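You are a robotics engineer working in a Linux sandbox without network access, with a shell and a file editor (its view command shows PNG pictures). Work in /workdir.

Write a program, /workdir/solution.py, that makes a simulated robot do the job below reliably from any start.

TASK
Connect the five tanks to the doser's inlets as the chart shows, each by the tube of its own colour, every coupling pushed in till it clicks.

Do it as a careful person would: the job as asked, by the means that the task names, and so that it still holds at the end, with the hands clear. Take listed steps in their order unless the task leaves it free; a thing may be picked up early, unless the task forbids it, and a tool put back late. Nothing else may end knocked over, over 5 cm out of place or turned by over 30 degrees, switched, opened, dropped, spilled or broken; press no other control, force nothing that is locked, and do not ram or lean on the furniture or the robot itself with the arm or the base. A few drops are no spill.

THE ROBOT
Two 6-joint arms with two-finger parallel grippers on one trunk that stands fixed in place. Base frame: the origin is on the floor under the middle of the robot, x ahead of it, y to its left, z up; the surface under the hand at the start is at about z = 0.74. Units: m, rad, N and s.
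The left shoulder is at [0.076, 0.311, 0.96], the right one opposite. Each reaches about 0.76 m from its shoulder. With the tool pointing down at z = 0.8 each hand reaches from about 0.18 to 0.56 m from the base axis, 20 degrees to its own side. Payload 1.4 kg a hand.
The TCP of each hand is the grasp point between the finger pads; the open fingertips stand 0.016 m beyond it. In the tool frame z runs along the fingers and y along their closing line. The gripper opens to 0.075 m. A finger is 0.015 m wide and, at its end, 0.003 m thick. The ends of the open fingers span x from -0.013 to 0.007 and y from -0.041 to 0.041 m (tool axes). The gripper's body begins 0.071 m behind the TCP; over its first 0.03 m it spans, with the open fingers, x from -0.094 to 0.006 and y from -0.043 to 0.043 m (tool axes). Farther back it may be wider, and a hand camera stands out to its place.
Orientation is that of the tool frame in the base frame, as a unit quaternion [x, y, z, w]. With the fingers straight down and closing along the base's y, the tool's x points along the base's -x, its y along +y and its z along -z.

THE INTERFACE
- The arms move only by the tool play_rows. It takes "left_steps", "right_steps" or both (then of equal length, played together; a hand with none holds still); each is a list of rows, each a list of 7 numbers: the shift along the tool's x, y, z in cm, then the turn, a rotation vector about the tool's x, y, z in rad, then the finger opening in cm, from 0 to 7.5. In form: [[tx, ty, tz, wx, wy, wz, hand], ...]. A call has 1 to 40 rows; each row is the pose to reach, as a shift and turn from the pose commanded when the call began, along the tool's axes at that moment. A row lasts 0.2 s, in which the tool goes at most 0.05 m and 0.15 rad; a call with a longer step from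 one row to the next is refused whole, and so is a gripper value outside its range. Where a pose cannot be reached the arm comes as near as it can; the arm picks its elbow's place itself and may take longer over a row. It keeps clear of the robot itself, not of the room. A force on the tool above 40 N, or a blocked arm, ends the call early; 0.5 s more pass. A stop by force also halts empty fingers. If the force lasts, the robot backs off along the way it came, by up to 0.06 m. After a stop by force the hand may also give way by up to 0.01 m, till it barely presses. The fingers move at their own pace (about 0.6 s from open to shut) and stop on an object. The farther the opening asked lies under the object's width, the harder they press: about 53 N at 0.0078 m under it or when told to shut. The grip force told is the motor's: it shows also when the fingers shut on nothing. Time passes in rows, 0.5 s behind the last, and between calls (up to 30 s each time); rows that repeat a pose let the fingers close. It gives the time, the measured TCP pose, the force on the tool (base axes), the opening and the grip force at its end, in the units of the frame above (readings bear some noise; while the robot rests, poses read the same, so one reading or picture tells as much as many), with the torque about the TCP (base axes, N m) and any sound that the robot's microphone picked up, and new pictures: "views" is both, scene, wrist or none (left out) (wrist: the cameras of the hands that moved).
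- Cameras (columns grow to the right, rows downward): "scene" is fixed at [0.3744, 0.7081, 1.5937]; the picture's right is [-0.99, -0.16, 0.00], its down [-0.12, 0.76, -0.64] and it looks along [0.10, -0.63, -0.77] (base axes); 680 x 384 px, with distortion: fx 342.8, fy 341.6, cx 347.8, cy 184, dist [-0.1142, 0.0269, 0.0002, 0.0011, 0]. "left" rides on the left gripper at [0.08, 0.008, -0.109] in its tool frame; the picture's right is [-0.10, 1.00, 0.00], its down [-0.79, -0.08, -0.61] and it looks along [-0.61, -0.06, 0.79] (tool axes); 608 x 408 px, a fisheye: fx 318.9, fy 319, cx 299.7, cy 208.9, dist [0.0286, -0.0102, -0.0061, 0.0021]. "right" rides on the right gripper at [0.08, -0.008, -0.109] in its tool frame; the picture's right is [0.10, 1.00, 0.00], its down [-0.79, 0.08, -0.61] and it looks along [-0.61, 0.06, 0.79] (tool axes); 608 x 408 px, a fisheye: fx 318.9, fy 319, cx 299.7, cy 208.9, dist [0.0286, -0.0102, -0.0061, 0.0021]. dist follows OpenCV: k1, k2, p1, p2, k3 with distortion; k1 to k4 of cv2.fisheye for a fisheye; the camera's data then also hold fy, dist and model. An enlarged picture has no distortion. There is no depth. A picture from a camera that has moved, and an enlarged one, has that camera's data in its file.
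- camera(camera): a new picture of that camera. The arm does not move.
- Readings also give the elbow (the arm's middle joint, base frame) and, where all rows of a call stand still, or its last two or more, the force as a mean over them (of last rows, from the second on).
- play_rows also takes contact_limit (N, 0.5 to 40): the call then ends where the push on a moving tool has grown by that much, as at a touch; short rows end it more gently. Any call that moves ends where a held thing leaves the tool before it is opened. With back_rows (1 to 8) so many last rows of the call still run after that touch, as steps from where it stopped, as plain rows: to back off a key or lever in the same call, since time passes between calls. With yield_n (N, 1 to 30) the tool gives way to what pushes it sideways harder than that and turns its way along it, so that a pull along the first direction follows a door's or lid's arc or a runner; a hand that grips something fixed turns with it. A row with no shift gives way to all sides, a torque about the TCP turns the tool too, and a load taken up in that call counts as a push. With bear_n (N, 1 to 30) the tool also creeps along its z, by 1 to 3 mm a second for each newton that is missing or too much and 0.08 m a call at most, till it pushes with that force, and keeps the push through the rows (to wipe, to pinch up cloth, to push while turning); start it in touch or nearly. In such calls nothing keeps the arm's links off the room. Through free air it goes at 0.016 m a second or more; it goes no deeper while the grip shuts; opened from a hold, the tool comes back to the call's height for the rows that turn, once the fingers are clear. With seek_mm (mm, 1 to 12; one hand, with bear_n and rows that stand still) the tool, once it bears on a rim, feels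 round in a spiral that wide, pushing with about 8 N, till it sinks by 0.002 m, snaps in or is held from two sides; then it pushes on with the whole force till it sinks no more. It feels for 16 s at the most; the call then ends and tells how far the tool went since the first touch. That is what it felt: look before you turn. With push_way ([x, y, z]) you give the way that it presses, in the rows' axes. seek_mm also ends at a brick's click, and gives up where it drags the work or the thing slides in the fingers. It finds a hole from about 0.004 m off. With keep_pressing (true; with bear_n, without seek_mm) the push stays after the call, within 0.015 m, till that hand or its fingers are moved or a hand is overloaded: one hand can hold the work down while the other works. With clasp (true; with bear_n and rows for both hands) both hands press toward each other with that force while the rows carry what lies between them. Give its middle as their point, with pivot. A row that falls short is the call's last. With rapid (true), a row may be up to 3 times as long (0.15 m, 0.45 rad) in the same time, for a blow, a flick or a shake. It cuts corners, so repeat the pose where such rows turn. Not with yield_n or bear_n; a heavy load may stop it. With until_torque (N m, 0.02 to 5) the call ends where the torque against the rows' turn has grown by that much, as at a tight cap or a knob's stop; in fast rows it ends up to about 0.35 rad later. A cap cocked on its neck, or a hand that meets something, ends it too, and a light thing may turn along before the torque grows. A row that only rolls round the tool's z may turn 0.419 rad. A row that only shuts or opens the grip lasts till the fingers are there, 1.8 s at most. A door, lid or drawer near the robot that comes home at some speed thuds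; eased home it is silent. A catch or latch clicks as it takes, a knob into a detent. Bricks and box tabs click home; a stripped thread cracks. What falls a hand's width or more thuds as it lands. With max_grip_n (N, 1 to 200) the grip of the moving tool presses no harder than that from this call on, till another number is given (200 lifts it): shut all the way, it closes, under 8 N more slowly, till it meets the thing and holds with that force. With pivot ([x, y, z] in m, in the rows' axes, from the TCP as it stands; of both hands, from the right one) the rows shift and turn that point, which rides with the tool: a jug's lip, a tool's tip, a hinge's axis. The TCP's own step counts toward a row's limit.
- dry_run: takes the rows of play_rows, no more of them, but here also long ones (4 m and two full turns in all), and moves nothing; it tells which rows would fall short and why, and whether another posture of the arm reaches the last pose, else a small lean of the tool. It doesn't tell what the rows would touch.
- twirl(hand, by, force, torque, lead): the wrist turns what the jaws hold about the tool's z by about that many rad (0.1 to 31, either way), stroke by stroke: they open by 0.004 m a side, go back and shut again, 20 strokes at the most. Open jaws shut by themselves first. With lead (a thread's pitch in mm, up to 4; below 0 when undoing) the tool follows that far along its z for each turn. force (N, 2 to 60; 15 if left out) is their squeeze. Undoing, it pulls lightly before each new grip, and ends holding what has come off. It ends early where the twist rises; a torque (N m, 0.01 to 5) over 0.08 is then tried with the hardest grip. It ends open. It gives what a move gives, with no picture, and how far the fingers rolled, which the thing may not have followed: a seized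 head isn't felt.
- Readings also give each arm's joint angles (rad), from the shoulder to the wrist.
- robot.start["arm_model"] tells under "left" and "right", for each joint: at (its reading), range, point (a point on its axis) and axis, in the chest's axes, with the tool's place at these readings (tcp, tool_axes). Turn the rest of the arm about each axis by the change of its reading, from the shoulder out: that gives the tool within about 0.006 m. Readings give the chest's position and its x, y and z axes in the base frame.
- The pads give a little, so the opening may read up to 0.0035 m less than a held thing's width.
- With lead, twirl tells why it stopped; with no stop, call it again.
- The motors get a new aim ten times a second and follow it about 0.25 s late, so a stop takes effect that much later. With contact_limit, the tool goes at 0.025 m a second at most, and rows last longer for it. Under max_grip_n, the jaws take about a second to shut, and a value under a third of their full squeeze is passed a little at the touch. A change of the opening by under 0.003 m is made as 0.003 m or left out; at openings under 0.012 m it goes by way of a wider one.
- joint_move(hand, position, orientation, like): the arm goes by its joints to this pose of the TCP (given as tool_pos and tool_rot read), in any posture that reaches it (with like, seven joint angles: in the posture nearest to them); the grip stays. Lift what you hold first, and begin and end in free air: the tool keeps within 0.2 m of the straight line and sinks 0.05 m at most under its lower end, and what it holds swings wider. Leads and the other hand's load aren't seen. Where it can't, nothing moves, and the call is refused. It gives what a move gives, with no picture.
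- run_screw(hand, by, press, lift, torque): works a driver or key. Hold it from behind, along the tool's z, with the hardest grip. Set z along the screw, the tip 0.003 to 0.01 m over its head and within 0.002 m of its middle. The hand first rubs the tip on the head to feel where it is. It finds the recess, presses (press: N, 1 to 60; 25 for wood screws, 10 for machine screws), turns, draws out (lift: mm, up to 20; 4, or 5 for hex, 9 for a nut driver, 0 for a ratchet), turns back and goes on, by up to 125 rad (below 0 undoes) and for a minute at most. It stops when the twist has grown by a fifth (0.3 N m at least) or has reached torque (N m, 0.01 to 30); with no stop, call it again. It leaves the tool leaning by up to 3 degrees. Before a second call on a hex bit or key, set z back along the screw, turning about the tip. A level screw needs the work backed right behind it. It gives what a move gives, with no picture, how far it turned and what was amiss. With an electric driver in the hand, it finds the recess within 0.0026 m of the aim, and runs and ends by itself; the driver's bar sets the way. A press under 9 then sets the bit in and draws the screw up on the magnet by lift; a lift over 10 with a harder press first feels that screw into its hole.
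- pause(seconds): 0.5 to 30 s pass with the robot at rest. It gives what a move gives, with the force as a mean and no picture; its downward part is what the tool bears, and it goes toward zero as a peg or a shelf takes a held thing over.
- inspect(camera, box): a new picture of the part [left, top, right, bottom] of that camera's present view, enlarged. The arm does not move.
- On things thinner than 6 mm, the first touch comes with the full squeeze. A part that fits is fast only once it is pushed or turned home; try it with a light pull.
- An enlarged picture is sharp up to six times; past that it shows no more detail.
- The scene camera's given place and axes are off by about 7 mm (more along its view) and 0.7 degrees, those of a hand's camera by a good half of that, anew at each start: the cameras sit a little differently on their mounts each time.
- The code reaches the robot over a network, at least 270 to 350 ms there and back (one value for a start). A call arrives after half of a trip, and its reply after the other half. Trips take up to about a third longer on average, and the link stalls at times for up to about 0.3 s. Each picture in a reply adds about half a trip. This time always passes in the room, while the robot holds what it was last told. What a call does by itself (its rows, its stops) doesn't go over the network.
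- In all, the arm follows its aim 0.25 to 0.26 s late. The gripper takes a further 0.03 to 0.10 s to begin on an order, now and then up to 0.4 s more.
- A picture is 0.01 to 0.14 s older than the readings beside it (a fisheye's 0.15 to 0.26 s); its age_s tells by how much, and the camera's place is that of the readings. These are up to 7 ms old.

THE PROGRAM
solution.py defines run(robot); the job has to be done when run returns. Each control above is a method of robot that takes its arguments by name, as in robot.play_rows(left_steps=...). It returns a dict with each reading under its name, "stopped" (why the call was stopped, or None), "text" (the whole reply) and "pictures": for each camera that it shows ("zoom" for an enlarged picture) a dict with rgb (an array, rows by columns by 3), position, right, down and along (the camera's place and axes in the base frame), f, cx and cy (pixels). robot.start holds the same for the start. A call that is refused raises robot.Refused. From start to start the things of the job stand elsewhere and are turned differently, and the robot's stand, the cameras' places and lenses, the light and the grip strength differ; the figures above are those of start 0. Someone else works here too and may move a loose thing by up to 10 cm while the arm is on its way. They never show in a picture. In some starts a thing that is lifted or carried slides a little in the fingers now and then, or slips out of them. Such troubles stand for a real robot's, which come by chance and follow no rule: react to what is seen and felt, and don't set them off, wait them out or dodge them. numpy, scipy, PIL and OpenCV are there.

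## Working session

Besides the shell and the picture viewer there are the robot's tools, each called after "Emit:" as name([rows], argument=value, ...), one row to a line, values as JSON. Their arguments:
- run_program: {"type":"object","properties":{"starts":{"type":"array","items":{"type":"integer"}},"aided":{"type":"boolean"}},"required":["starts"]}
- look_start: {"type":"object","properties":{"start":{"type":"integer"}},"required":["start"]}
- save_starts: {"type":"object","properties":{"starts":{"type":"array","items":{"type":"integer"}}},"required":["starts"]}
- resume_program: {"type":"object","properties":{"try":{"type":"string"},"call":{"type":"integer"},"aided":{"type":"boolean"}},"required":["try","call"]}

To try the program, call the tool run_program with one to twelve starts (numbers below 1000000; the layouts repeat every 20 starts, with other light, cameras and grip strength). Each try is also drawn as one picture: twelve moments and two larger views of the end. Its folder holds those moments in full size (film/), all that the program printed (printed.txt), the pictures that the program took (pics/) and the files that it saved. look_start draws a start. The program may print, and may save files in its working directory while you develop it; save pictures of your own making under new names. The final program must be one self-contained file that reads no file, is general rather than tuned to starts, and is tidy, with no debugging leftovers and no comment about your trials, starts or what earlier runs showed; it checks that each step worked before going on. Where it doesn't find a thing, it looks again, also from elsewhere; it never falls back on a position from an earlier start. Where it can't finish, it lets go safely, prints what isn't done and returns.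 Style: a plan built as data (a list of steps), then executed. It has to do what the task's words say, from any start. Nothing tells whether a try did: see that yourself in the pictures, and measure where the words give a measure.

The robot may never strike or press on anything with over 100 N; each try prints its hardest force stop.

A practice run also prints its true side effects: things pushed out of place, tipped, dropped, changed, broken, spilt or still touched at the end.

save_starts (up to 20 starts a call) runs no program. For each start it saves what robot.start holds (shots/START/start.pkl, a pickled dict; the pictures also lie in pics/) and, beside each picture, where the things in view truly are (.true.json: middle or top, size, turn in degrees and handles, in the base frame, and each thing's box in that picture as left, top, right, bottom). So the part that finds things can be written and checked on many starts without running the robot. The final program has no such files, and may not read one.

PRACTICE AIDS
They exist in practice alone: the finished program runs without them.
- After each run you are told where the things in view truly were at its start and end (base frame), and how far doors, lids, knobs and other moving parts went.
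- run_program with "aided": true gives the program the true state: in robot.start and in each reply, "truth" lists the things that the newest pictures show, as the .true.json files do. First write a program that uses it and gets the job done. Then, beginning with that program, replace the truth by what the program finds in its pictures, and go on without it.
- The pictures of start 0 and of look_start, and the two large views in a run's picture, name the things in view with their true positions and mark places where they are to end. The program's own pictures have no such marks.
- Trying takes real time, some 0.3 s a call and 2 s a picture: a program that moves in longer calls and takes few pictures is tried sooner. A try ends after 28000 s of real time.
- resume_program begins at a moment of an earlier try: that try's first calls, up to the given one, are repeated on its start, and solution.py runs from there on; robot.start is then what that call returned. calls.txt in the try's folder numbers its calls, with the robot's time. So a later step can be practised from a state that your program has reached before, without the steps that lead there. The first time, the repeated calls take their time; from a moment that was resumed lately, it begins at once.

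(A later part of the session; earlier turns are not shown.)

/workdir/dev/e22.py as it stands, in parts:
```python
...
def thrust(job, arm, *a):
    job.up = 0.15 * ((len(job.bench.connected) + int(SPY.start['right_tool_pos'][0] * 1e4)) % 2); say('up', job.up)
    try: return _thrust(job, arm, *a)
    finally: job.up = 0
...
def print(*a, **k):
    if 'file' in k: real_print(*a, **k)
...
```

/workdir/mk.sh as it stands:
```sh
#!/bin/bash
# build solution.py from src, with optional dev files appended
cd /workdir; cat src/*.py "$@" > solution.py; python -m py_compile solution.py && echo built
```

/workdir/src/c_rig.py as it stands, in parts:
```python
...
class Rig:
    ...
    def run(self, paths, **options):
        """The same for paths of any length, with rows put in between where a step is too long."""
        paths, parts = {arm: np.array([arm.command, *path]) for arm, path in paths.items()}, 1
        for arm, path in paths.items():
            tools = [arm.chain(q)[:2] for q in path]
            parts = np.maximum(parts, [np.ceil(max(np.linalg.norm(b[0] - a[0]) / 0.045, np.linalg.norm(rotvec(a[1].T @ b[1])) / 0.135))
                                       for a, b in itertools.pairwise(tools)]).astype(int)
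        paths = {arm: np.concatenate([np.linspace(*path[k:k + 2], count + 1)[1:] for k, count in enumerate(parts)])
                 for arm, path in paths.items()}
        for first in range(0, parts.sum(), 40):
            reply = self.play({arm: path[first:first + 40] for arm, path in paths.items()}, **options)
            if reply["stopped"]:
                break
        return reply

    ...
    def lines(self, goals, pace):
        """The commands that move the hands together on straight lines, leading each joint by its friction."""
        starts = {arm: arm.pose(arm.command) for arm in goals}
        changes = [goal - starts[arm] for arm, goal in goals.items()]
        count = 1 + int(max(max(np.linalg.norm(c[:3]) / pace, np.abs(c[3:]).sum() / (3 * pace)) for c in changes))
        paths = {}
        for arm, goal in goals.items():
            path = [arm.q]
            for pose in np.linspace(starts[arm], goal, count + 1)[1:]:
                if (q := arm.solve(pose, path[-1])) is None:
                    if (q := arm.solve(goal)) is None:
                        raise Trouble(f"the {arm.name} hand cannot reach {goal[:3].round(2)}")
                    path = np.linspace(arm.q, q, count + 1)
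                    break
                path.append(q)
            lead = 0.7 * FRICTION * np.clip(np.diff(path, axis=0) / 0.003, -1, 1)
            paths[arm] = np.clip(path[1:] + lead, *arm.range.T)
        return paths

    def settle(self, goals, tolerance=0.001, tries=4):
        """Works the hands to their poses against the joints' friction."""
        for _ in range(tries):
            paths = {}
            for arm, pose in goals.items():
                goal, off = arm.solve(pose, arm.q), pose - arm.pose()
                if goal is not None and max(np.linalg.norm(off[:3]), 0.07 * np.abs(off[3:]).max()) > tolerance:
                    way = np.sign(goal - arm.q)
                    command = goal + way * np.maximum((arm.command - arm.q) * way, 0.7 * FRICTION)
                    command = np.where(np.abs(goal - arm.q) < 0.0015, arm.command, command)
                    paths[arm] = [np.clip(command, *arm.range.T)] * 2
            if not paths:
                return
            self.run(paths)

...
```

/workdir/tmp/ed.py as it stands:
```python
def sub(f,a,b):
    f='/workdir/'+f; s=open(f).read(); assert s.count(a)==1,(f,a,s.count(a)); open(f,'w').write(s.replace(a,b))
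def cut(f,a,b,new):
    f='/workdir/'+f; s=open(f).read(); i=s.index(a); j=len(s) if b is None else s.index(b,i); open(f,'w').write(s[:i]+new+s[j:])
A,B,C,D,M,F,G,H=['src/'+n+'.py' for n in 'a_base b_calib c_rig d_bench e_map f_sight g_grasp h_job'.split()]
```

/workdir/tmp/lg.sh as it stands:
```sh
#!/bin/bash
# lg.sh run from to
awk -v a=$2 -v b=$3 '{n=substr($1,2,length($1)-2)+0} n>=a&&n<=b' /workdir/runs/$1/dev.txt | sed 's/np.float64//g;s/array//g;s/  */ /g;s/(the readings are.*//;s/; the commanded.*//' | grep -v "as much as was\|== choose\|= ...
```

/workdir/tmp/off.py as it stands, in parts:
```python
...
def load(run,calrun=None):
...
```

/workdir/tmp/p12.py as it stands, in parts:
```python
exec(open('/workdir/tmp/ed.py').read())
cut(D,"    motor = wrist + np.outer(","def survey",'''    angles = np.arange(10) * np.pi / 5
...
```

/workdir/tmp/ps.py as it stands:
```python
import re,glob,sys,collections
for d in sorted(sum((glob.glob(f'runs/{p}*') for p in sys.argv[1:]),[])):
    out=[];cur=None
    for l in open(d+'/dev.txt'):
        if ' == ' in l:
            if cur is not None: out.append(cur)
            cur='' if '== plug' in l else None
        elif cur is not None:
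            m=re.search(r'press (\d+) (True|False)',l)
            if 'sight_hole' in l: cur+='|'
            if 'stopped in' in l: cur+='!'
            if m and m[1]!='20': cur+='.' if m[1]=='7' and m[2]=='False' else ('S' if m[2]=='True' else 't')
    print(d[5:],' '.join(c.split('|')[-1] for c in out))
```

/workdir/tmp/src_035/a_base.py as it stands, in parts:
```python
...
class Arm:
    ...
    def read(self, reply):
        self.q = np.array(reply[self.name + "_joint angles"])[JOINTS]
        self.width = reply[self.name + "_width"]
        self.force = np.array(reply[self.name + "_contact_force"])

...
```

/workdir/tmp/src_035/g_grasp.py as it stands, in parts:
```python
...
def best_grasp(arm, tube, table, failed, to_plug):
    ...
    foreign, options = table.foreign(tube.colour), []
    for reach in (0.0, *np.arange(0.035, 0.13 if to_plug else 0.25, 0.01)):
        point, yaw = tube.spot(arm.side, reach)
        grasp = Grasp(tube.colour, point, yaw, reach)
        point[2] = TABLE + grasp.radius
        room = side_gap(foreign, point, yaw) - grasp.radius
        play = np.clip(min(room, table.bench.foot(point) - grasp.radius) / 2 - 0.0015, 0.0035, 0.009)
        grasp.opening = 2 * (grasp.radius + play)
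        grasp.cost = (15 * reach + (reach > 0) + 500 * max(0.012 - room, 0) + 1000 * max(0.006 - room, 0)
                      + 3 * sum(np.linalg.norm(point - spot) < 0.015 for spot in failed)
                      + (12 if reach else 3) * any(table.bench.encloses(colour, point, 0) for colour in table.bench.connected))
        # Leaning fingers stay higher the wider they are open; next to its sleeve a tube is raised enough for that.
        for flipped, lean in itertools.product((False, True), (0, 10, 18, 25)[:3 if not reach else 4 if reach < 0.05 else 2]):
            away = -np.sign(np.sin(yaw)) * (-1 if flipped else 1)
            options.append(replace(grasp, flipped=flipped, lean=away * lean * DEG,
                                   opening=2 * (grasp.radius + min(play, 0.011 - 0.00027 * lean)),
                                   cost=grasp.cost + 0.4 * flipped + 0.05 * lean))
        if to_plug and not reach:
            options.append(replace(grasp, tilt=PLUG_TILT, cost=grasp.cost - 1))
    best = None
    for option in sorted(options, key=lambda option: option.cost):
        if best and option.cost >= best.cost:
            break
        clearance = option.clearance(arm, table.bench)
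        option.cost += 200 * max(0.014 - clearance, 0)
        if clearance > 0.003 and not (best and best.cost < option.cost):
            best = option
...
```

```bash
cd /workdir && python - <<'E'
exec(open('/workdir/tmp/ed.py').read())
sub(G,'''        grasp.cost = (15 * reach + (reach > 0) + 500 * max(0.012 - room, 0) + 1000 * max(0.006 - room, 0)
                      + 3 * sum(np.linalg.norm(point - spot) < 0.015 for spot in failed)
''','''        misses = sum(np.linalg.norm(point - spot) < 0.015 for spot in failed)
        grasp.cost = (15 * reach + (reach > 0) + 500 * max(0.012 - room, 0) + 1000 * max(0.006 - room, 0) + 3 * misses
''')
sub(G,'''        if to_plug and not reach:
''','''        if to_plug and not reach and not misses:
''')
sub(C,'''        paths, parts = {arm: np.array([arm.command, *path]) for arm, path in paths.items()}, 1
''','''        paths, parts = {arm: np.array([arm.command, *np.clip(path, *arm.range.T)]) for arm, path in paths.items()}, 1
''')
sub(C,'''            paths[arm] = np.clip(path[1:] + lead, *arm.range.T)
''','''            paths[arm] = path[1:] + lead
''')
sub(C,'''                    paths[arm] = [np.clip(command, *arm.range.T)] * 2
''','''                    paths[arm] = [command] * 2
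''')
E
sed -i 's/job.up = 0.15 \*/job.up = -0.12 */' dev/e22.py; ./mk.sh dev/wrap.py dev/e22.py; python - <<'E'
exec(open('/workdir/tmp/off.py').read())
L,arms,bench=load('035_start84')
print(arms[0].range.round(3).tolist())
for n in range(406,411):
    if 'clock' in L[n][2]: arms[0].read(L[n][2]); print(n,arms[0].q.round(3).tolist(), L[n][2]['text'][:0])
print(L[409][2]['text'])
E
```

```text
built
[[-2.583, 3.019], [-1.536, 2.059], [0.035, 3.054], [-1.536, 1.536], [0.035, 3.107], [-2.059, 2.059]]
406 [-0.052, 0.419, 2.534, -0.827, 1.522, -0.072] 
407 [-0.054, 0.428, 2.501, -0.782, 1.522, -0.07] 
408 [-0.052, 0.417, 2.494, -0.756, 1.524, -0.072] 
409 [-0.054, 0.494, 2.553, -0.993, 1.52, -0.072] 
410 [-0.054, 0.494, 2.553, -0.997, 1.52, -0.072] 
clock: 700.0
left_tool_pos: [0.4804, 0.3176, 0.8038]
left_tool_rot: [0.021, 0.855, 0.011, 0.518]
left_contact_force: [-6.7, -1.3, 4.2]
left_torque: [0.0, -0.05, -0.06]
left_width: 0.0134
left_finger_force: 58.9
left_joint angles: [-0.054, 0.494, 0.0, 2.553, -0.993, 1.52, -0.072]
left_elbow: [0.2049, 0.3079, 1.192]
left hand out of reach, approached as far as the arm can: row 8 (row 8: joint 4 at its end (1 is at the shoulder); short by 0.037 m and 0.14 rad)
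right_tool_pos: [0.435, 0.0335, 0.7988]
right_tool_rot: [0.004, 0.912, -0.022, 0.409]
right_contact_force: [-0.1, 0.1, -0.5]
right_torque: [0.02, -0.01, 0.0]
right_width: 0.0131
right_finger_force: 58.5
right_joint angles: [0.883, 0.742, 0.0, 1.709, 0.106, 2.22, 0.691]
right_elbow: [0.1862, -0.147, 1.155]
left joints allow a turn about the tool's z of: [1.92, -2.094]
chest position: [-0.0001, -0.0002, 0.9599]
chest axes: [[1.0, -0.0002, 0.0002], [0.0002, 1.0, 0.0001], [-0.0002, -0.0001, 1.0]]
heard: snap
stops so far: 2
stopped in row 9 (left hand): the arm was blocked; the commanded pose is now the measured one
```

Emit:
run_program(starts=[100,101,102,103,104,106,107,109,110,113,116,118])

```text
start 100: the program ran to its end; ended at 1445 s after 863 calls; force stops 1, the hardest at 40 N; side effects: none; picture: runs/036_start100/film.png
truly, at the start (base frame, m): green tube middle [0.478, -0.095, 0.743]; green coupling middle [0.483, 0.198, 0.747], turned -1.0 degrees; green coupling middle [0.471, -0.388, 0.747], turned -1.0 degrees; yellow tube middle [0.446, 0.011, 0.744]; yellow coupling middle [0.467, 0.302, 0.747], turned -2.0 degrees; yellow coupling middle [0.407, -0.279, 0.747], turned -6.0 degrees; blue tube middle [0.382, -0.088, 0.743]; blue coupling middle [0.33, 0.195, 0.747], turned 24.0 degrees; blue coupling middle [0.388, -0.38, 0.747], turned 3.0 degrees; red tube middle [0.438, -0.001, 0.743]; red coupling middle [0.409, 0.287, 0.747], turned -1.0 degrees; red coupling middle [0.454, -0.287, 0.747], turned -10.0 degrees; purple tube middle [0.382, 0.16, 0.744]; purple coupling middle [0.421, 0.45, 0.747], turned -7.0 degrees; purple coupling middle [0.348, -0.13, 0.747], turned -4.0 degrees
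truly, at the end (base frame, m): green tube middle [0.376, 0.127, 0.765]; green coupling middle [0.494, 0.319, 0.79], turned -90.0 degrees; green coupling middle [0.494, -0.065, 0.79], turned 90.0 degrees; yellow tube middle [0.358, 0.123, 0.763]; yellow coupling middle [0.494, 0.267, 0.79], turned -90.0 degrees; yellow coupling middle [0.494, -0.015, 0.79], turned 91.0 degrees; blue tube middle [0.374, 0.025, 0.764]; blue coupling middle [0.494, 0.215, 0.79], turned -90.0 degrees; blue coupling middle [0.494, -0.165, 0.79], turned 90.0 degrees; red tube middle [0.373, -0.023, 0.769]; red coupling middle [0.494, 0.163, 0.79], turned -90.0 degrees; red coupling middle [0.494, -0.215, 0.79], turned 90.0 degrees; purple tube middle [0.353, 0.003, 0.758]; purple coupling middle [0.494, 0.111, 0.79], turned -90.0 degrees; purple coupling middle [0.494, -0.115, 0.79], turned 90.0 degrees
5 863 sg sy sy sy p P P sr b P P [383 take: the left hand missed its tube] sg [457 take: the right hand missed its tube] sg g P P y P P [730 take: the red coupling is not seen where it was] r P P

start 101: the program ran to its end; ended at 1488 s after 861 calls; force stops 2, the hardest at 41 N; side effects: none; picture: runs/036_start101/film.png
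truly, at the start (base frame, m): green tube middle [0.412, 0.091, 0.75]; green coupling middle [0.446, 0.379, 0.747], turned -174.0 degrees; green coupling middle [0.337, -0.192, 0.747], turned 162.0 degrees; yellow tube middle [0.387, 0.153, 0.744]; yellow coupling middle [0.38, 0.441, 0.752], turned -11.0 degrees; yellow coupling middle [0.406, -0.138, 0.747], turned 0.0 degrees; blue tube middle [0.275, 0.147, 0.743]; blue coupling middle [0.276, 0.441, 0.747], turned 0.0 degrees; blue coupling middle [0.274, -0.146, 0.747], turned 0.0 degrees; red tube middle [0.409, 0.236, 0.744]; red coupling middle [0.431, 0.528, 0.748], turned -10.0 degrees; red coupling middle [0.418, -0.057, 0.747], turned 5.0 degrees; purple tube middle [0.388, 0.318, 0.744]; purple coupling middle [0.373, 0.61, 0.748], turned 1.0 degrees; purple coupling middle [0.436, 0.032, 0.748], turned 20.0 degrees; filter column middle [0.338, -0.629, 0.782], turned -180.0 degrees
truly, at the end (base frame, m): green tube middle [0.325, 0.275, 0.774]; green coupling middle [0.444, 0.469, 0.79], turned 91.0 degrees; green coupling middle [0.444, 0.085, 0.79], turned -89.0 degrees; yellow tube middle [0.308, 0.279, 0.76]; yellow coupling middle [0.444, 0.417, 0.79], turned -90.0 degrees; yellow coupling middle [0.444, 0.135, 0.79], turned 90.0 degrees; blue tube middle [0.323, 0.174, 0.764]; blue coupling middle [0.444, 0.365, 0.79], turned -90.0 degrees; blue coupling middle [0.444, -0.015, 0.79], turned 90.0 degrees; red tube middle [0.325, 0.125, 0.761]; red coupling middle [0.444, 0.313, 0.79], turned -90.0 degrees; red coupling middle [0.444, -0.065, 0.79], turned 90.0 degrees; purple tube middle [0.302, 0.144, 0.762]; purple coupling middle [0.443, 0.261, 0.79], turned -90.0 degrees; purple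 coupling middle [0.444, 0.035, 0.79], turned 91.0 degrees; filter column middle [0.338, -0.629, 0.782], turned -180.0 degrees
5 861 sy sg sp sy sr sg y P P sg r P P b P P sp p P P sg g P P H

start 102: the program ran to its end; ended at 1161 s after 682 calls; force stops 2, the hardest at 50 N; side effects: none; picture: runs/036_start102/film.png
truly, at the start (base frame, m): green tube middle [0.341, 0.034, 0.744]; green coupling middle [0.291, 0.318, 0.748], turned 25.0 degrees; green coupling middle [0.349, -0.259, 0.748], turned 2.0 degrees; yellow tube middle [0.393, 0.085, 0.743]; yellow coupling middle [0.398, 0.378, 0.747], turned -1.0 degrees; yellow coupling middle [0.389, -0.208, 0.747], turned -1.0 degrees; blue tube middle [0.271, 0.031, 0.743]; blue coupling middle [0.262, 0.325, 0.747], turned 2.0 degrees; blue coupling middle [0.279, -0.261, 0.747], turned 2.0 degrees; red tube middle [0.43, 0.126, 0.743]; red coupling middle [0.433, 0.419, 0.747], turned -1.0 degrees; red coupling middle [0.427, -0.167, 0.747], turned -1.0 degrees; purple tube middle [0.323, 0.272, 0.743]; purple coupling middle [0.339, 0.564, 0.747], turned -3.0 degrees; purple coupling middle [0.311, -0.02, 0.747], turned -3.0 degrees
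truly, at the end (base frame, m): green tube middle [0.325, 0.228, 0.768]; green coupling middle [0.444, 0.419, 0.79], turned -90.0 degrees; green coupling middle [0.444, 0.035, 0.79], turned 90.0 degrees; yellow tube middle [0.308, 0.224, 0.761]; yellow coupling middle [0.444, 0.367, 0.79], turned -90.0 degrees; yellow coupling middle [0.444, 0.085, 0.79], turned 91.0 degrees; blue tube middle [0.323, 0.123, 0.765]; blue coupling middle [0.443, 0.315, 0.789], turned -90.0 degrees; blue coupling middle [0.444, -0.065, 0.79], turned 90.0 degrees; red tube middle [0.324, 0.078, 0.764]; red coupling middle [0.444, 0.263, 0.79], turned -90.0 degrees; red coupling middle [0.444, -0.115, 0.79], turned 90.0 degrees; purple tube middle [0.303, 0.096, 0.758]; purple coupling middle [0.444, 0.211, 0.79], turned -90.0 degrees; purple coupling middle [0.444, -0.015, 0.79], turned 90.0 degrees; filter column middle [0.338, -0.679, 0.782], turned -180.0 degrees
5 682 sg sy sr p P P r P P b P P y P P sg g P P H

start 103: the program ran to its end; ended at 2537 s after 1657 calls; force stops 1, the hardest at 40 N; side effects: none; picture: runs/036_start103/film.png
truly, at the start (base frame, m): green tube middle [0.411, -0.051, 0.744]; green coupling middle [0.373, 0.239, 0.747], turned 3.0 degrees; green coupling middle [0.434, -0.34, 0.747], turned -4.0 degrees; yellow tube middle [0.488, 0.04, 0.746]; yellow coupling middle [0.477, 0.332, 0.748], turned 6.0 degrees; yellow coupling middle [0.482, -0.253, 0.748], turned -2.0 degrees; blue tube middle [0.32, 0.04, 0.743]; blue coupling middle [0.318, 0.333, 0.747], turned 0.0 degrees; blue coupling middle [0.322, -0.253, 0.747], turned 0.0 degrees; red tube middle [0.491, 0.164, 0.745]; red coupling middle [0.502, 0.456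, 0.748], turned -3.0 degrees; red coupling middle [0.47, -0.127, 0.748], turned -8.0 degrees; purple tube middle [0.424, 0.038, 0.743]; purple coupling middle [0.446, 0.328, 0.747], turned 1.0 degrees; purple coupling middle [0.38, -0.25, 0.747], turned -7.0 degrees
truly, at the end (base frame, m): green tube middle [0.376, 0.126, 0.764]; green coupling middle [0.494, 0.319, 0.79], turned -90.0 degrees; green coupling middle [0.494, -0.065, 0.79], turned 90.0 degrees; yellow tube middle [0.36, 0.13, 0.759]; yellow coupling middle [0.494, 0.267, 0.79], turned -90.0 degrees; yellow coupling middle [0.494, -0.015, 0.79], turned 90.0 degrees; blue tube middle [0.377, 0.037, 0.762]; blue coupling middle [0.494, 0.215, 0.79], turned -90.0 degrees; blue coupling middle [0.494, -0.164, 0.79], turned 88.0 degrees; red tube middle [0.384, -0.019, 0.762]; red coupling middle [0.494, 0.163, 0.79], turned -89.0 degrees; red coupling middle [0.494, -0.215, 0.79], turned 89.0 degrees; purple tube middle [0.354, 0.038, 0.759]; purple coupling middle [0.353, 0.323, 0.748], turned 175.0 degrees; purple coupling middle [0.38, -0.23, 0.751], turned 169.0 degrees
4 1657 sy sp sy sp sg r P P b P P y P P sg g P P [629 take: the right hand missed its tube] p [702 regrasp: the purple tube has moved] L p [794 present: the right fingers would meet the face before the coupling is] L p [866 regrasp: the purple tube has moved] L p [940 regrasp: the purple tube has moved] L p [1014 regrasp: the purple tube has moved] L p [1086 regrasp: the purple tube has moved] L p [1162 regrasp: the purple tube has moved] L p [1238 regrasp: the purple tube has moved] L p [1309 regrasp: the purple tube has moved] L [1358 take: the purple coupling is not seen where it was] p [1421 regrasp: the purple tube has moved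] L p [1490 regrasp: the purple coupling is not seen where it was] L [1538 take: the purple coupling is not seen where it was] sp p [1640 regrasp: the purple tube has moved] L

start 104: the program ran to its end; ended at 1081 s after 621 calls; force stops 0; side effects: none; picture: runs/036_start104/film.png
truly, at the start (base frame, m): green tube middle [0.428, -0.006, 0.745]; green coupling middle [0.379, 0.283, 0.748], turned 13.0 degrees; green coupling middle [0.45, -0.298, 0.747], turned 0.0 degrees; yellow tube middle [0.459, 0.142, 0.743]; yellow coupling middle [0.46, 0.431, 0.747], turned -12.0 degrees; yellow coupling middle [0.465, -0.15, 0.747], turned -4.0 degrees; blue tube middle [0.45, 0.014, 0.744]; blue coupling middle [0.496, 0.302, 0.747], turned -3.0 degrees; blue coupling middle [0.397, -0.273, 0.747], turned -9.0 degrees; red tube middle [0.395, 0.105, 0.743]; red coupling middle [0.394, 0.398, 0.747], turned 3.0 degrees; red coupling middle [0.402, -0.188, 0.747], turned 1.0 degrees; purple tube middle [0.355, 0.09, 0.743]; purple coupling middle [0.361, 0.383, 0.747], turned -1.0 degrees; purple coupling middle [0.35, -0.203, 0.747], turned -1.0 degrees; filter column middle [0.388, -0.729, 0.782], turned -180.0 degrees
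truly, at the end (base frame, m): green tube middle [0.375, 0.177, 0.764]; green coupling middle [0.494, 0.369, 0.79], turned -90.0 degrees; green coupling middle [0.494, -0.015, 0.79], turned 90.0 degrees; yellow tube middle [0.357, 0.173, 0.762]; yellow coupling middle [0.494, 0.317, 0.79], turned -90.0 degrees; yellow coupling middle [0.494, 0.035, 0.79], turned 91.0 degrees; blue tube middle [0.374, 0.072, 0.768]; blue coupling middle [0.494, 0.265, 0.79], turned -90.0 degrees; blue coupling middle [0.494, -0.115, 0.79], turned 90.0 degrees; red tube middle [0.372, 0.029, 0.768]; red coupling middle [0.494, 0.213, 0.79], turned -90.0 degrees; red coupling middle [0.494, -0.165, 0.79], turned 90.0 degrees; purple tube middle [0.352, 0.053, 0.758]; purple coupling middle [0.494, 0.161, 0.79], turned -90.0 degrees; purple coupling middle [0.494, -0.065, 0.79], turned 90.0 degrees; filter column middle [0.388, -0.729, 0.782], turned -180.0 degrees
5 621 sb sb sy p P P sg g P P y P P b P P r P P

start 106: the program ran to its end; ended at 2090 s after 1353 calls; force stops 0; side effects: none; picture: runs/036_start106/film.png
truly, at the start (base frame, m): green tube middle [0.402, -0.026, 0.743]; green coupling middle [0.446, 0.262, 0.748], turned -11.0 degrees; green coupling middle [0.383, -0.318, 0.747], turned -4.0 degrees; yellow tube middle [0.432, 0.151, 0.743]; yellow coupling middle [0.426, 0.442, 0.747], turned -1.0 degrees; yellow coupling middle [0.418, -0.14, 0.747], turned -3.0 degrees; blue tube middle [0.268, 0.133, 0.743]; blue coupling middle [0.273, 0.426, 0.747], turned -1.0 degrees; blue coupling middle [0.263, -0.16, 0.747], turned -1.0 degrees; red tube middle [0.397, 0.021, 0.745]; red coupling middle [0.376, 0.308, 0.747], turned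 -8.0 degrees; red coupling middle [0.463, -0.263, 0.747], turned 10.0 degrees; purple tube middle [0.313, 0.12, 0.743]; purple coupling middle [0.316, 0.413, 0.747], turned 0.0 degrees; purple coupling middle [0.312, -0.173, 0.747], turned 0.0 degrees; filter column middle [0.338, -0.729, 0.782], turned -180.0 degrees
truly, at the end (base frame, m): green tube middle [0.326, 0.168, 0.762]; green coupling middle [0.444, 0.369, 0.79], turned -89.0 degrees; green coupling middle [0.443, -0.015, 0.79], turned 90.0 degrees; yellow tube middle [0.327, 0.051, 0.759]; yellow coupling middle [0.332, 0.318, 0.75], turned 166.0 degrees; yellow coupling middle [0.29, -0.198, 0.748], turned -165.0 degrees; blue tube middle [0.321, 0.072, 0.772]; blue coupling middle [0.444, 0.265, 0.79], turned -89.0 degrees; blue coupling middle [0.444, -0.115, 0.79], turned 90.0 degrees; red tube middle [0.329, 0.038, 0.77]; red coupling middle [0.443, 0.213, 0.79], turned -89.0 degrees; red coupling middle [0.444, -0.165, 0.79], turned 89.0 degrees; purple tube middle [0.311, 0.055, 0.762]; purple coupling middle [0.444, 0.161, 0.79], turned -90.0 degrees; purple coupling middle [0.444, -0.065, 0.79], turned 90.0 degrees; filter column middle [0.338, -0.729, 0.782], turned -180.0 degrees
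4 1353 sg sg p P P r P P g P P sy sy sy b P P [571 take: the yellow coupling is not seen where it was] [588 take: the yellow tube has moved] y [651 regrasp: the yellow coupling is not seen where it was] L sy y [754 regrasp: the yellow tube has moved] L y [827 regrasp: the yellow tube has moved] L [867 choose: no tube can be taken] [876 choose: no tube can be taken] sy [926 choose: no loose tube is seen] [958 take: the yellow tube has moved] y [1001 regrasp: the yellow tube has moved] L y [1076 regrasp: the yellow tube has moved] L y [1150 regrasp: the yellow tube has moved] L y [1220 regrasp: the yellow tube has moved] L [1267 take: the yellow tube has moved] y [1336 regrasp: the yellow tube has moved] L

start 107: the program ran to its end; ended at 1577 s after 944 calls; force stops 4, the hardest at 48 N; side effects: none; picture: runs/036_start107/film.png
truly, at the start (base frame, m): green tube middle [0.375, -0.032, 0.744]; green coupling middle [0.425, 0.256, 0.747], turned -13.0 degrees; green coupling middle [0.339, -0.323, 0.747], turned -8.0 degrees; yellow tube middle [0.436, 0.035, 0.743]; yellow coupling middle [0.446, 0.328, 0.747], turned -2.0 degrees; yellow coupling middle [0.429, -0.257, 0.747], turned -1.0 degrees; blue tube middle [0.266, 0.025, 0.743]; blue coupling middle [0.259, 0.318, 0.747], turned 1.0 degrees; blue coupling middle [0.272, -0.268, 0.747], turned 1.0 degrees; red tube middle [0.4, 0.169, 0.744]; red coupling middle [0.46, 0.456, 0.747], turned -11.0 degrees; red coupling middle [0.337, -0.117, 0.747], turned -17.0 degrees; purple tube middle [0.322, 0.07, 0.743]; purple coupling middle [0.34, 0.363, 0.747], turned -3.0 degrees; purple coupling middle [0.306, -0.222, 0.747], turned -3.0 degrees
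truly, at the end (base frame, m): green tube middle [0.326, 0.128, 0.767]; green coupling middle [0.444, 0.319, 0.79], turned -90.0 degrees; green coupling middle [0.444, -0.065, 0.79], turned 90.0 degrees; yellow tube middle [0.308, 0.124, 0.76]; yellow coupling middle [0.444, 0.267, 0.79], turned -90.0 degrees; yellow coupling middle [0.444, -0.015, 0.79], turned 90.0 degrees; blue tube middle [0.325, 0.026, 0.772]; blue coupling middle [0.444, 0.215, 0.789], turned 89.0 degrees; blue coupling middle [0.444, -0.165, 0.79], turned -90.0 degrees; red tube middle [0.323, -0.024, 0.768]; red coupling middle [0.444, 0.163, 0.79], turned -90.0 degrees; red coupling middle [0.444, -0.215, 0.79], turned 90.0 degrees; purple tube middle [0.303, 0.002, 0.759]; purple coupling middle [0.444, 0.111, 0.79], turned -90.0 degrees; purple coupling middle [0.444, -0.115, 0.79], turned 90.0 degrees
5 944 sr sy sr sy [175 take: the left hand missed its tube] sr sg sy p P P y P P g P P r P P b [796 plug: the blue coupling did not click into the rack] L b P P

start 109: the program ran to its end; ended at 1018 s after 606 calls; force stops 0; side effects: none; picture: runs/036_start109/film.png
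truly, at the start (base frame, m): green tube middle [0.392, 0.04, 0.746]; green coupling middle [0.29, 0.314, 0.747], turned 23.0 degrees; green coupling middle [0.457, -0.244, 0.747], turned 6.0 degrees; yellow tube middle [0.38, 0.054, 0.744]; yellow coupling middle [0.415, 0.343, 0.747], turned 4.0 degrees; yellow coupling middle [0.342, -0.235, 0.747], turned -4.0 degrees; blue tube middle [0.265, 0.11, 0.743]; blue coupling middle [0.259, 0.403, 0.747], turned 1.0 degrees; blue coupling middle [0.271, -0.183, 0.747], turned 1.0 degrees; red tube middle [0.397, 0.252, 0.743]; red coupling middle [0.373, 0.541, 0.747], turned -2.0 degrees; red coupling middle [0.443, -0.037, 0.747], turned 8.0 degrees; purple tube middle [0.344, 0.167, 0.744]; purple coupling middle [0.336, 0.459, 0.747], turned 2.0 degrees; purple coupling middle [0.41, -0.109, 0.748], turned 34.0 degrees; filter column middle [0.338, -0.679, 0.782], turned -180.0 degrees
truly, at the end (base frame, m): green tube middle [0.326, 0.226, 0.763]; green coupling middle [0.444, 0.419, 0.79], turned -90.0 degrees; green coupling middle [0.444, 0.035, 0.79], turned 90.0 degrees; yellow tube middle [0.308, 0.226, 0.762]; yellow coupling middle [0.444, 0.367, 0.79], turned -90.0 degrees; yellow coupling middle [0.444, 0.085, 0.79], turned 91.0 degrees; blue tube middle [0.324, 0.125, 0.763]; blue coupling middle [0.444, 0.315, 0.79], turned -90.0 degrees; blue coupling middle [0.444, -0.065, 0.79], turned 90.0 degrees; red tube middle [0.325, 0.076, 0.762]; red coupling middle [0.444, 0.263, 0.79], turned -90.0 degrees; red coupling middle [0.444, -0.115, 0.79], turned 90.0 degrees; purple tube middle [0.301, 0.101, 0.762]; purple coupling middle [0.444, 0.211, 0.79], turned -90.0 degrees; purple coupling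 middle [0.444, -0.015, 0.79], turned 91.0 degrees; filter column middle [0.338, -0.679, 0.782], turned -180.0 degrees
5 606 sp sy sr r P P b P P g P P y P P p P P

start 110: the program ran to its end; ended at 965 s after 582 calls; force stops 1, the hardest at 40 N; side effects: none; picture: runs/036_start110/film.png
truly, at the start (base frame, m): green tube middle [0.349, 0.027, 0.743]; green coupling middle [0.343, 0.32, 0.747], turned 1.0 degrees; green coupling middle [0.356, -0.266, 0.747], turned 1.0 degrees; yellow tube middle [0.423, 0.031, 0.743]; yellow coupling middle [0.423, 0.324, 0.747], turned 0.0 degrees; yellow coupling middle [0.424, -0.262, 0.747], turned 0.0 degrees; blue tube middle [0.288, 0.096, 0.743]; blue coupling middle [0.274, 0.389, 0.747], turned 3.0 degrees; blue coupling middle [0.302, -0.197, 0.747], turned 3.0 degrees; red tube middle [0.39, 0.125, 0.743]; red coupling middle [0.364, 0.417, 0.747], turned 5.0 degrees; red coupling middle [0.414, -0.167, 0.747], turned 4.0 degrees; purple tube middle [0.313, 0.226, 0.743]; purple coupling middle [0.317, 0.519, 0.747], turned -1.0 degrees; purple coupling middle [0.311, -0.067, 0.747], turned -1.0 degrees; filter column middle [0.338, -0.679, 0.782], turned -180.0 degrees
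truly, at the end (base frame, m): green tube middle [0.324, 0.227, 0.769]; green coupling middle [0.444, 0.419, 0.79], turned -89.0 degrees; green coupling middle [0.444, 0.035, 0.79], turned 90.0 degrees; yellow tube middle [0.308, 0.223, 0.76]; yellow coupling middle [0.444, 0.367, 0.79], turned -90.0 degrees; yellow coupling middle [0.444, 0.085, 0.79], turned 90.0 degrees; blue tube middle [0.324, 0.125, 0.765]; blue coupling middle [0.444, 0.315, 0.79], turned -90.0 degrees; blue coupling middle [0.444, -0.065, 0.79], turned 90.0 degrees; red tube middle [0.322, 0.076, 0.772]; red coupling middle [0.443, 0.263, 0.79], turned -90.0 degrees; red coupling middle [0.444, -0.115, 0.79], turned 91.0 degrees; purple tube middle [0.301, 0.097, 0.762]; purple coupling middle [0.444, 0.211, 0.79], turned -90.0 degrees; purple coupling middle [0.444, -0.015, 0.79], turned 90.0 degrees; filter column middle [0.338, -0.679, 0.782], turned -180.0 degrees
5 582 sg y P P sr sg b P P p P P g P P r P P

start 113: the program ran to its end; ended at 955 s after 570 calls; force stops 0; side effects: none; picture: runs/036_start113/film.png
truly, at the start (base frame, m): green tube middle [0.398, -0.051, 0.745]; green coupling middle [0.416, 0.241, 0.748], turned 3.0 degrees; green coupling middle [0.369, -0.342, 0.747], turned -2.0 degrees; yellow tube middle [0.481, -0.065, 0.743]; yellow coupling middle [0.465, 0.228, 0.747], turned 3.0 degrees; yellow coupling middle [0.497, -0.358, 0.747], turned 3.0 degrees; blue tube middle [0.323, -0.003, 0.743]; blue coupling middle [0.331, 0.29, 0.747], turned -2.0 degrees; blue coupling middle [0.314, -0.296, 0.747], turned -2.0 degrees; red tube middle [0.423, 0.086, 0.743]; red coupling middle [0.436, 0.379, 0.747], turned -2.0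 degrees; red coupling middle [0.41, -0.206, 0.747], turned -2.0 degrees; purple tube middle [0.375, 0.125, 0.743]; purple coupling middle [0.395, 0.417, 0.747], turned -2.0 degrees; purple coupling middle [0.368, -0.167, 0.747], turned 1.0 degrees
truly, at the end (base frame, m): green tube middle [0.374, 0.119, 0.767]; green coupling middle [0.494, 0.319, 0.79], turned -90.0 degrees; green coupling middle [0.494, -0.065, 0.79], turned 90.0 degrees; yellow tube middle [0.36, 0.139, 0.761]; yellow coupling middle [0.494, 0.267, 0.79], turned -90.0 degrees; yellow coupling middle [0.494, -0.015, 0.79], turned 90.0 degrees; blue tube middle [0.374, 0.025, 0.768]; blue coupling middle [0.494, 0.215, 0.79], turned -90.0 degrees; blue coupling middle [0.494, -0.165, 0.79], turned 90.0 degrees; red tube middle [0.376, -0.025, 0.767]; red coupling middle [0.494, 0.163, 0.79], turned -90.0 degrees; red coupling middle [0.494, -0.215, 0.79], turned 90.0 degrees; purple tube middle [0.354, -0.001, 0.758]; purple coupling middle [0.494, 0.111, 0.79], turned -90.0 degrees; purple coupling middle [0.494, -0.115, 0.79], turned 90.0 degrees
5 570 sg sg p P P y P P b P P r P P g P P

start 116: the program ran to its end; ended at 909 s after 521 calls; force stops 1, the hardest at 40 N; side effects: none; picture: runs/036_start116/film.png
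truly, at the start (base frame, m): green tube middle [0.393, 0.114, 0.743]; green coupling middle [0.379, 0.406, 0.747], turned 3.0 degrees; green coupling middle [0.407, -0.179, 0.747], turned 3.0 degrees; yellow tube middle [0.488, 0.041, 0.743]; yellow coupling middle [0.482, 0.333, 0.747], turned 6.0 degrees; yellow coupling middle [0.48, -0.252, 0.747], turned -1.0 degrees; blue tube middle [0.343, 0.071, 0.743]; blue coupling middle [0.324, 0.364, 0.747], turned 4.0 degrees; blue coupling middle [0.361, -0.221, 0.747], turned 4.0 degrees; red tube middle [0.443, 0.26, 0.743]; red coupling middle [0.463, 0.553, 0.747], turned -2.0 degrees; red coupling middle [0.417, -0.032, 0.747], turned -3.0 degrees; purple tube middle [0.365, 0.262, 0.743]; purple coupling middle [0.363, 0.555, 0.747], turned 0.0 degrees; purple coupling middle [0.368, -0.031, 0.747], turned 0.0 degrees; filter column middle [0.388, -0.679, 0.782], turned -180.0 degrees
truly, at the end (base frame, m): green tube middle [0.375, 0.227, 0.768]; green coupling middle [0.494, 0.419, 0.79], turned -90.0 degrees; green coupling middle [0.494, 0.035, 0.79], turned 91.0 degrees; yellow tube middle [0.359, 0.223, 0.76]; yellow coupling middle [0.494, 0.367, 0.79], turned -90.0 degrees; yellow coupling middle [0.494, 0.085, 0.79], turned 90.0 degrees; blue tube middle [0.373, 0.125, 0.767]; blue coupling middle [0.494, 0.315, 0.79], turned -90.0 degrees; blue coupling middle [0.494, -0.065, 0.79], turned 90.0 degrees; red tube middle [0.375, 0.075, 0.766]; red coupling middle [0.494, 0.263, 0.79], turned -90.0 degrees; red coupling middle [0.494, -0.115, 0.79], turned 90.0 degrees; purple tube middle [0.352, 0.098, 0.758]; purple coupling middle [0.494, 0.211, 0.79], turned -90.0 degrees; purple coupling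 middle [0.494, -0.015, 0.79], turned 90.0 degrees; filter column middle [0.388, -0.679, 0.782], turned -180.0 degrees
5 521 p P P sy y P P sr r P P b P P g P P

start 118: the program ran to its end; ended at 1054 s after 653 calls; force stops 0; side effects: none; picture: runs/036_start118/film.png
truly, at the start (base frame, m): green tube middle [0.393, 0.029, 0.744]; green coupling middle [0.377, 0.32, 0.747], turned 4.0 degrees; green coupling middle [0.429, -0.261, 0.747], turned 11.0 degrees; yellow tube middle [0.474, 0.096, 0.743]; yellow coupling middle [0.469, 0.388, 0.747], turned 1.0 degrees; yellow coupling middle [0.479, -0.198, 0.747], turned 1.0 degrees; blue tube middle [0.328, 0.065, 0.743]; blue coupling middle [0.325, 0.358, 0.747], turned 1.0 degrees; blue coupling middle [0.33, -0.228, 0.747], turned 0.0 degrees; red tube middle [0.413, 0.141, 0.748]; red coupling middle [0.313, 0.415, 0.747], turned 31.0 degrees; red coupling middle [0.492, -0.141, 0.747], turned 18.0 degrees; purple tube middle [0.39, 0.287, 0.743]; purple coupling middle [0.43, 0.577, 0.747], turned -7.0 degrees; purple coupling middle [0.353, -0.004, 0.747], turned -8.0 degrees; filter column middle [0.388, -0.679, 0.782], turned -180.0 degrees
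truly, at the end (base frame, m): green tube middle [0.374, 0.226, 0.77]; green coupling middle [0.494, 0.419, 0.79], turned -89.0 degrees; green coupling middle [0.494, 0.035, 0.79], turned 91.0 degrees; yellow tube middle [0.357, 0.221, 0.762]; yellow coupling middle [0.494, 0.367, 0.79], turned -90.0 degrees; yellow coupling middle [0.494, 0.085, 0.79], turned 91.0 degrees; blue tube middle [0.374, 0.124, 0.768]; blue coupling middle [0.494, 0.315, 0.79], turned -90.0 degrees; blue coupling middle [0.494, -0.065, 0.79], turned 90.0 degrees; red tube middle [0.374, 0.081, 0.762]; red coupling middle [0.494, 0.263, 0.79], turned -89.0 degrees; red coupling middle [0.494, -0.115, 0.79], turned 90.0 degrees; purple tube middle [0.362, 0.094, 0.761]; purple coupling middle [0.494, 0.211, 0.79], turned -90.0 degrees; purple coupling middle [0.494, -0.015, 0.79], turned 91.0 degrees; filter column middle [0.388, -0.679, 0.782], turned -180.0 degrees
5 653 sr sy sg sr r P P sp p P P b P P y P P g P P
```

```bash
cd /workdir; python tmp/ps.py 036; for r in runs/036_*; do grep -E "\] up " $r/dev.txt | awk '{printf "%s ", $3}'; echo; done; bash tmp/lg.sh 036_start106 430 830 | grep -v "sight_gap\|press\| up "; cat tmp/film.py tmp/maps.py
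```

```text
036_start100 .S .S .t!S .S .S .S .S .S .!S .S
036_start101 .S .S .S .S .S .!S .t!S .S .S .S
036_start102 .S .S .S .S .t!S .S .S .S .t!S .S
036_start103 .!S .t!S .S .S .S .S .S .S
036_start104 .S .........t!t!S .tS .S .S .S .S .S .S .S
036_start106 .t!S .S .S .S .S .S .t!S .S
036_start107 .S .S .S .S .S .S .t!S .S .........tt!tt!t!t .ttS .!S
036_start109 .S .S .S .S .S .S .S .S .tS .S
036_start110 .t!S .S .S .S .S .!S .S .S .t!S .S
036_start113 .S .S .S .S .S .S .S .S .S .S
036_start116 .S .S .S .S .S .S .t!S .S .!S .S
036_start118 .S .S .S .S .S .S .S .S .S .S
-0.12 -0.12 -0.0 -0.0 -0.12 -0.12 -0.0 -0.0 -0.12 -0.12 
-0.12 -0.12 -0.0 -0.0 -0.12 -0.12 -0.0 -0.0 -0.12 -0.12 -0.0 
-0.0 -0.0 -0.12 -0.12 -0.0 -0.0 -0.12 -0.12 -0.0 -0.0 -0.12 
-0.0 -0.0 -0.12 -0.12 -0.0 -0.0 -0.12 -0.12 
-0.0 -0.0 -0.0 -0.0 -0.0 -0.0 -0.0 -0.0 -0.0 -0.0 -0.12 -0.12 -0.0 -0.0 -0.12 -0.12 -0.0 -0.0 
-0.0 -0.0 -0.12 -0.12 -0.0 -0.0 -0.12 -0.12 
-0.12 -0.12 -0.0 -0.0 -0.12 -0.12 -0.0 -0.0 -0.12 -0.12 -0.12 -0.12 -0.12 -0.12 -0.12 -0.12 -0.12 -0.12 -0.12 
-0.12 -0.12 -0.0 -0.0 -0.12 -0.12 -0.0 -0.0 -0.12 -0.12 
-0.0 -0.0 -0.12 -0.12 -0.0 -0.0 -0.12 -0.12 -0.0 -0.0 
-0.0 -0.0 -0.12 -0.12 -0.0 -0.0 -0.12 -0.12 -0.0 -0.0 
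-0.0 -0.0 -0.12 -0.12 -0.0 -0.0 -0.12 -0.12 -0.0 -0.0 
-0.12 -0.12 -0.0 -0.0 -0.12 -0.12 -0.0 -0.0 -0.12 -0.12 
[431] plan_shift 23.5 [('yellow', 15)] ['yellow [434 440] yaw 22 reach 0 t0 l-10 o32 c0.5'] [392.4 519.7] 78
[431] == take
[434] sight_sleeve l [435. 439.9 741.2] 19 true None
[437] sight_sleeve l [434.9 439.5 741.5] 20 true None
[443] grip [('l', 0.0134, ([431.1, 440.5, 755.4]), 0)]
[446] == shift
[465] plan_shift 23.3 [('yellow', 15)]
[465] plan_connection ['blue [273 416] yaw 87 reach 0 t0 l-0 o33 c0.0', 'blue [ 252 -154] yaw -73 reach 0 t0 l0 o33 c0.0'] 
[465] == take
[468] sight_sleeve l [271.1 416.3 748.2] 86 true None
[469] sight_sleeve r [ 252.4 -158.6 750.2] -74 true None
[472] sight_sleeve l [270.2 416.7 748.3] 86 true None
[473] sight_sleeve r [ 253.6 -159.2 750.9] -74 true None
[480] grip [('l', 0.0138, ([267.5, 412.1, 756.5]), 0), ('r', 0.0136, ([ 248.9, -158.9, 757.9]), 0)]
[484] == lift
[488] == regrasp
[488] resting_place blue [325 432] yaw 90 reach 0 t47 l0 o34 c0.0
[499] sight_sleeve l [330.4 460.5 747.4] 77 true None
[503] sight_sleeve l [331.1 459.4 748.5] 77 true None
[507] grip [('l', 0.0134, ([326.8, 448.9, 755.7]), 47)]
[510] == regrasp
[510] resting_place blue [ 335 -407] yaw -90 reach 0 t47 l0 o34 c0.0
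[522] sight_sleeve r [ 334.7 -423.7 749.9] -83 true None
[525] sight_sleeve r [ 334. -423.4 749.9] -83 true None
[530] grip [('r', 0.0133, ([ 331.2, -412.6, 755.7]), 47)]
[533] == present
[538] sight_held [-3. -0.2 12.6] tilt 47.3 yaw 0.3 at [400. 258.6 790.1] true None
[539] sight_held [-2.9 0.3 12.3] tilt 47.1 yaw 0.2 at [ 396.2 -123.8 791.6] true None
[540] == plug
[542] sight_hole [456.1 260.3 792.5] [0. 2.4 2.6]
[542] sight_held [-3.1 -0.3 12.8] tilt 47.4 yaw 0.0 at [431.3 258.6 776.1] true None
[545] !! ['heard: snap', 'stopped in row 11 (left hand): the arm was blocked
[550] == plug
[552] sight_hole [ 455.5 -126.6 792.1] [-0. -3.4 2.2]
[552] sight_held [-3. 0.3 12.5] tilt 46.9 yaw 0.2 at [ 430.9 -122.9 776.5] true None
[554] !! ['heard: snap']
[568] plan_shift 30.6 [('yellow', 15)]
[568] plan_connection ['yellow [392 515] yaw 65 reach 0 t47 l0 o33 c-1.0', 'yellow [403 41] yaw -70 reach 5 F t0 l-10 o22 c14.6'] 
[568] == take
[571] sight_sleeve TROUBLE the yellow coupling is not seen where it was
[571] END the yellow coupling is not seen where it was
[585] plan_shift 30.6 [('yellow', 15)]
[585] plan_connection ['yellow [383 482] yaw 82 reach 4 t0 l-0 o23 c1.5', 'yellow [408 40] yaw -70 reach 5 F t0 l-10 o22 c14.6'] 
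[585] == take
[588] sight_tube l [-23.6 3.3 0. ] 1
[588] END the yellow tube has moved
[589] == check_couplings
[617] plan_shift 30.4 [('yellow', 14)]
[617] plan_connection ['yellow [374 465] yaw 85 reach 6 t0 l-0 o23 c1.8', 'yellow [405 32] yaw -73 reach 4 F t0 l-10 o22 c14.4'] 
[617] == take
[620] sight_tube l [-11.3 0.9 0. ] 7
[621] sight_tube r [-0.2 -0.1 0. ] 3
[624] sight_tube l [-1.5 -0.1 0. ] 0
[625] sight_tube r [0.4 0.1 0. ] 1
[632] grip [('l', 0.002, ([360.3, 462.3, 754.7]), 0), ('r', 0.0032, ([402.3, 30.1, 755.7]), 0)]
[636] == lift
[640] == regrasp
[640] resting_place yellow [335 432] yaw 90 reach 0 t47 l0 o34 c0.0
[651] sight_sleeve TROUBLE the yellow coupling is not seen where it was
[651] END the yellow coupling is not seen where it was
[652] == lay
[652] laying_place [ 305.6 -159.2 742.5]
[662] == check_couplings
[687] plan_shift 15.2 [('yellow', 14)] ['yellow [302 301] yaw 33 reach 5 t0 l-0 o16 c13.7'] [324.8 350.1] 82
[687] == take
[690] sight_tube l [-0.6 0.8 0. ] 0
[692] sight_tube l [-0.9 1.5 0. ] 0
[698] grip [('l', 0.0031, ([294.4, 300.2, 755.9]), 0)]
[701] == shift
[720] plan_shift 1.5 []
[720] plan_connection ['yellow [343 344] yaw 58 reach 0 t47 l0 o26 c2.0', 'yellow [ 311 -176] yaw -59 reach 0 t0 l0 o33 c0.0'] 
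[720] == take
[723] sight_sleeve l [341. 346.7 748.7] 57 true None
[724] sight_sleeve r [ 312. -179.8 747.2] -60 true None
[727] sight_sleeve l [340.6 347.4 748.8] 58 true None
[728] sight_sleeve r [ 311.1 -180.5 747.5] -60 true None
[735] grip [('l', 0.0134, ([328.9, 339.4, 756.3]), 46), ('r', 0.0134, ([ 308.7, -179.2, 756.3]), 0)]
[739] == lift
[743] == regrasp
[743] resting_place yellow [ 335 -407] yaw -90 reach 0 t47 l0 o34 c0.0
[754] sight_sleeve r [ 330.2 -357.6 750.3] -47 true None
[754] END the yellow tube has moved
[755] == lay
[755] laying_place [341.6 382.8 747.5]
[765] == check_couplings
[794] plan_shift 1.5 []
[794] plan_connection ['yellow [356 384] yaw 76 reach 0 t47 l0 o33 c-1.0', 'yellow [ 248 -105] yaw -71 reach 0 t0 l0 o31 c3.0'] 
[794] == take
[797] sight_sleeve l [347.9 385.4 748.6] 68 true None
[798] sight_sleeve r [ 247. -111. 748.9] -73 true None
[801] sight_sleeve l [348.4 381.7 750.7] 77 true None
[802] sight_sleeve r [ 247.5 -112.2 749. ] -73 true None
[808] grip [('l', 0.0134, ([340. , 371.8, 755. ]), 47), ('r', 0.0134, ([ 246. , -110.2, 757.7]), 0)]
[812] == lift
[816] == regrasp
[816] resting_place yellow [ 335 -407] yaw -90 reach 0 t47 l0 o34 c0.0
[827] sight_sleeve r [ 316.9 -351.9 749.1] -47 true None
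[827] END the yellow tube has moved
[828] == lay
[828] laying_place [347.6 382.8 747.5]
exec(open('tmp/off.py').read())
# film.py run sel cols scale : sel = 'scene' or list of call numbers
run=sys.argv[1]; L=read_log(run); ims=[]; cols=int(sys.argv[3]); sc=float(sys.argv[4])
sel=sys.argv[2]
ns=[n for n,(nm,kw,r) in enumerate(L) if n and 'scene' in r['pictures']] if sel.startswith('scene') else list(map(int,sel.split(',')))
if ':' in sel: ns=ns[slice(*[int(v) if v else None for v in sel.split(':')[1:]])]
for n in ns:
    for k,p in L[n][2]['pictures'].items():
        im=pic(p)['rgb']
        im=im[70:384,215:470] if k=='scene' else im[::-1,::-1]
        if k=='scene': im=np.ascontiguousarray(np.rot90(im,-1)); f=sc*400/im.shape[1]
        else: f=sc*400/im.shape[1]
        im=cv2.resize(im,None,fx=f,fy=f,interpolation=cv2.INTER_CUBIC if f>1 else cv2.INTER_AREA); cv2.putText(im,f"{n} {L[n][1].get('tag','')}",(4,16),0,.55,(255,0,0),2); ims.append(im)
H=max(i.shape[0] for i in ims);W=max(i.shape[1] for i in ims)
ims=[np.pad(i,((0,H-i.shape[0]),(0,W-i.shape[1]),(0,0))) for i in ims]
while len(ims)%cols: ims.append(ims[0]*0)
save('a.jpg',np.vstack([np.hstack(ims[r:r+cols]) for r in range(0,len(ims),cols)]))
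exec(open('tmp/off.py').read())
# maps.py run [a:b] scale
import zlib,types
run=sys.argv[1]; L,arms,bench=load(run); ims=[]
ns=sorted(int(os.path.basename(f)[5:-2]) for f in glob.glob(f'runs/{run}/state*.z'))
if len(sys.argv)>2: ns=ns[slice(*[int(v) if v else None for v in sys.argv[2].split(':')])]
class U(pickle.Unpickler):
    def find_class(s,m,n): return globals()[n] if n in globals() and isinstance(globals()[n],type) else super().find_class(m,n)
import io
def state(run,n): return U(io.BytesIO(zlib.decompress(open(f'runs/{run}/state{n}.z','rb').read()))).load()[0]
for n in ns:
    job=state(run,n); ks=[k for k in looks(L) if n-8<k<=n and L[k][0]!='camera']
    m=TableMap(job.bench,[v for k in ks for v in views_at(L,arms,k)]); ims.append(draw_x(m,str(n)))
if len(ims)%2: ims.append(ims[0]*0)
h=len(ims)//2; sc=float(sys.argv[3]) if len(sys.argv)>3 else .75
save('a.jpg',cv2.resize(np.hstack([np.vstack(ims[:h]),np.vstack(ims[h:])]),None,fx=sc,fy=sc,interpolation=cv2.INTER_AREA))
```

```bash
cd /workdir && sed -i 's/ks=\[k for k in looks(L) if n-8<k<=n and L\[k\]\[0\]!=.camera.\]/n0=n-4*len(TABLE_VIEWS[job.setbacks%3][1]); ks=[k for k in looks(L) if n0<k<=n and L[k][0]!="camera"]/' tmp/maps.py && python tmp/maps.py 036_start106 0:12 0.7
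```

```text
(no output)
```

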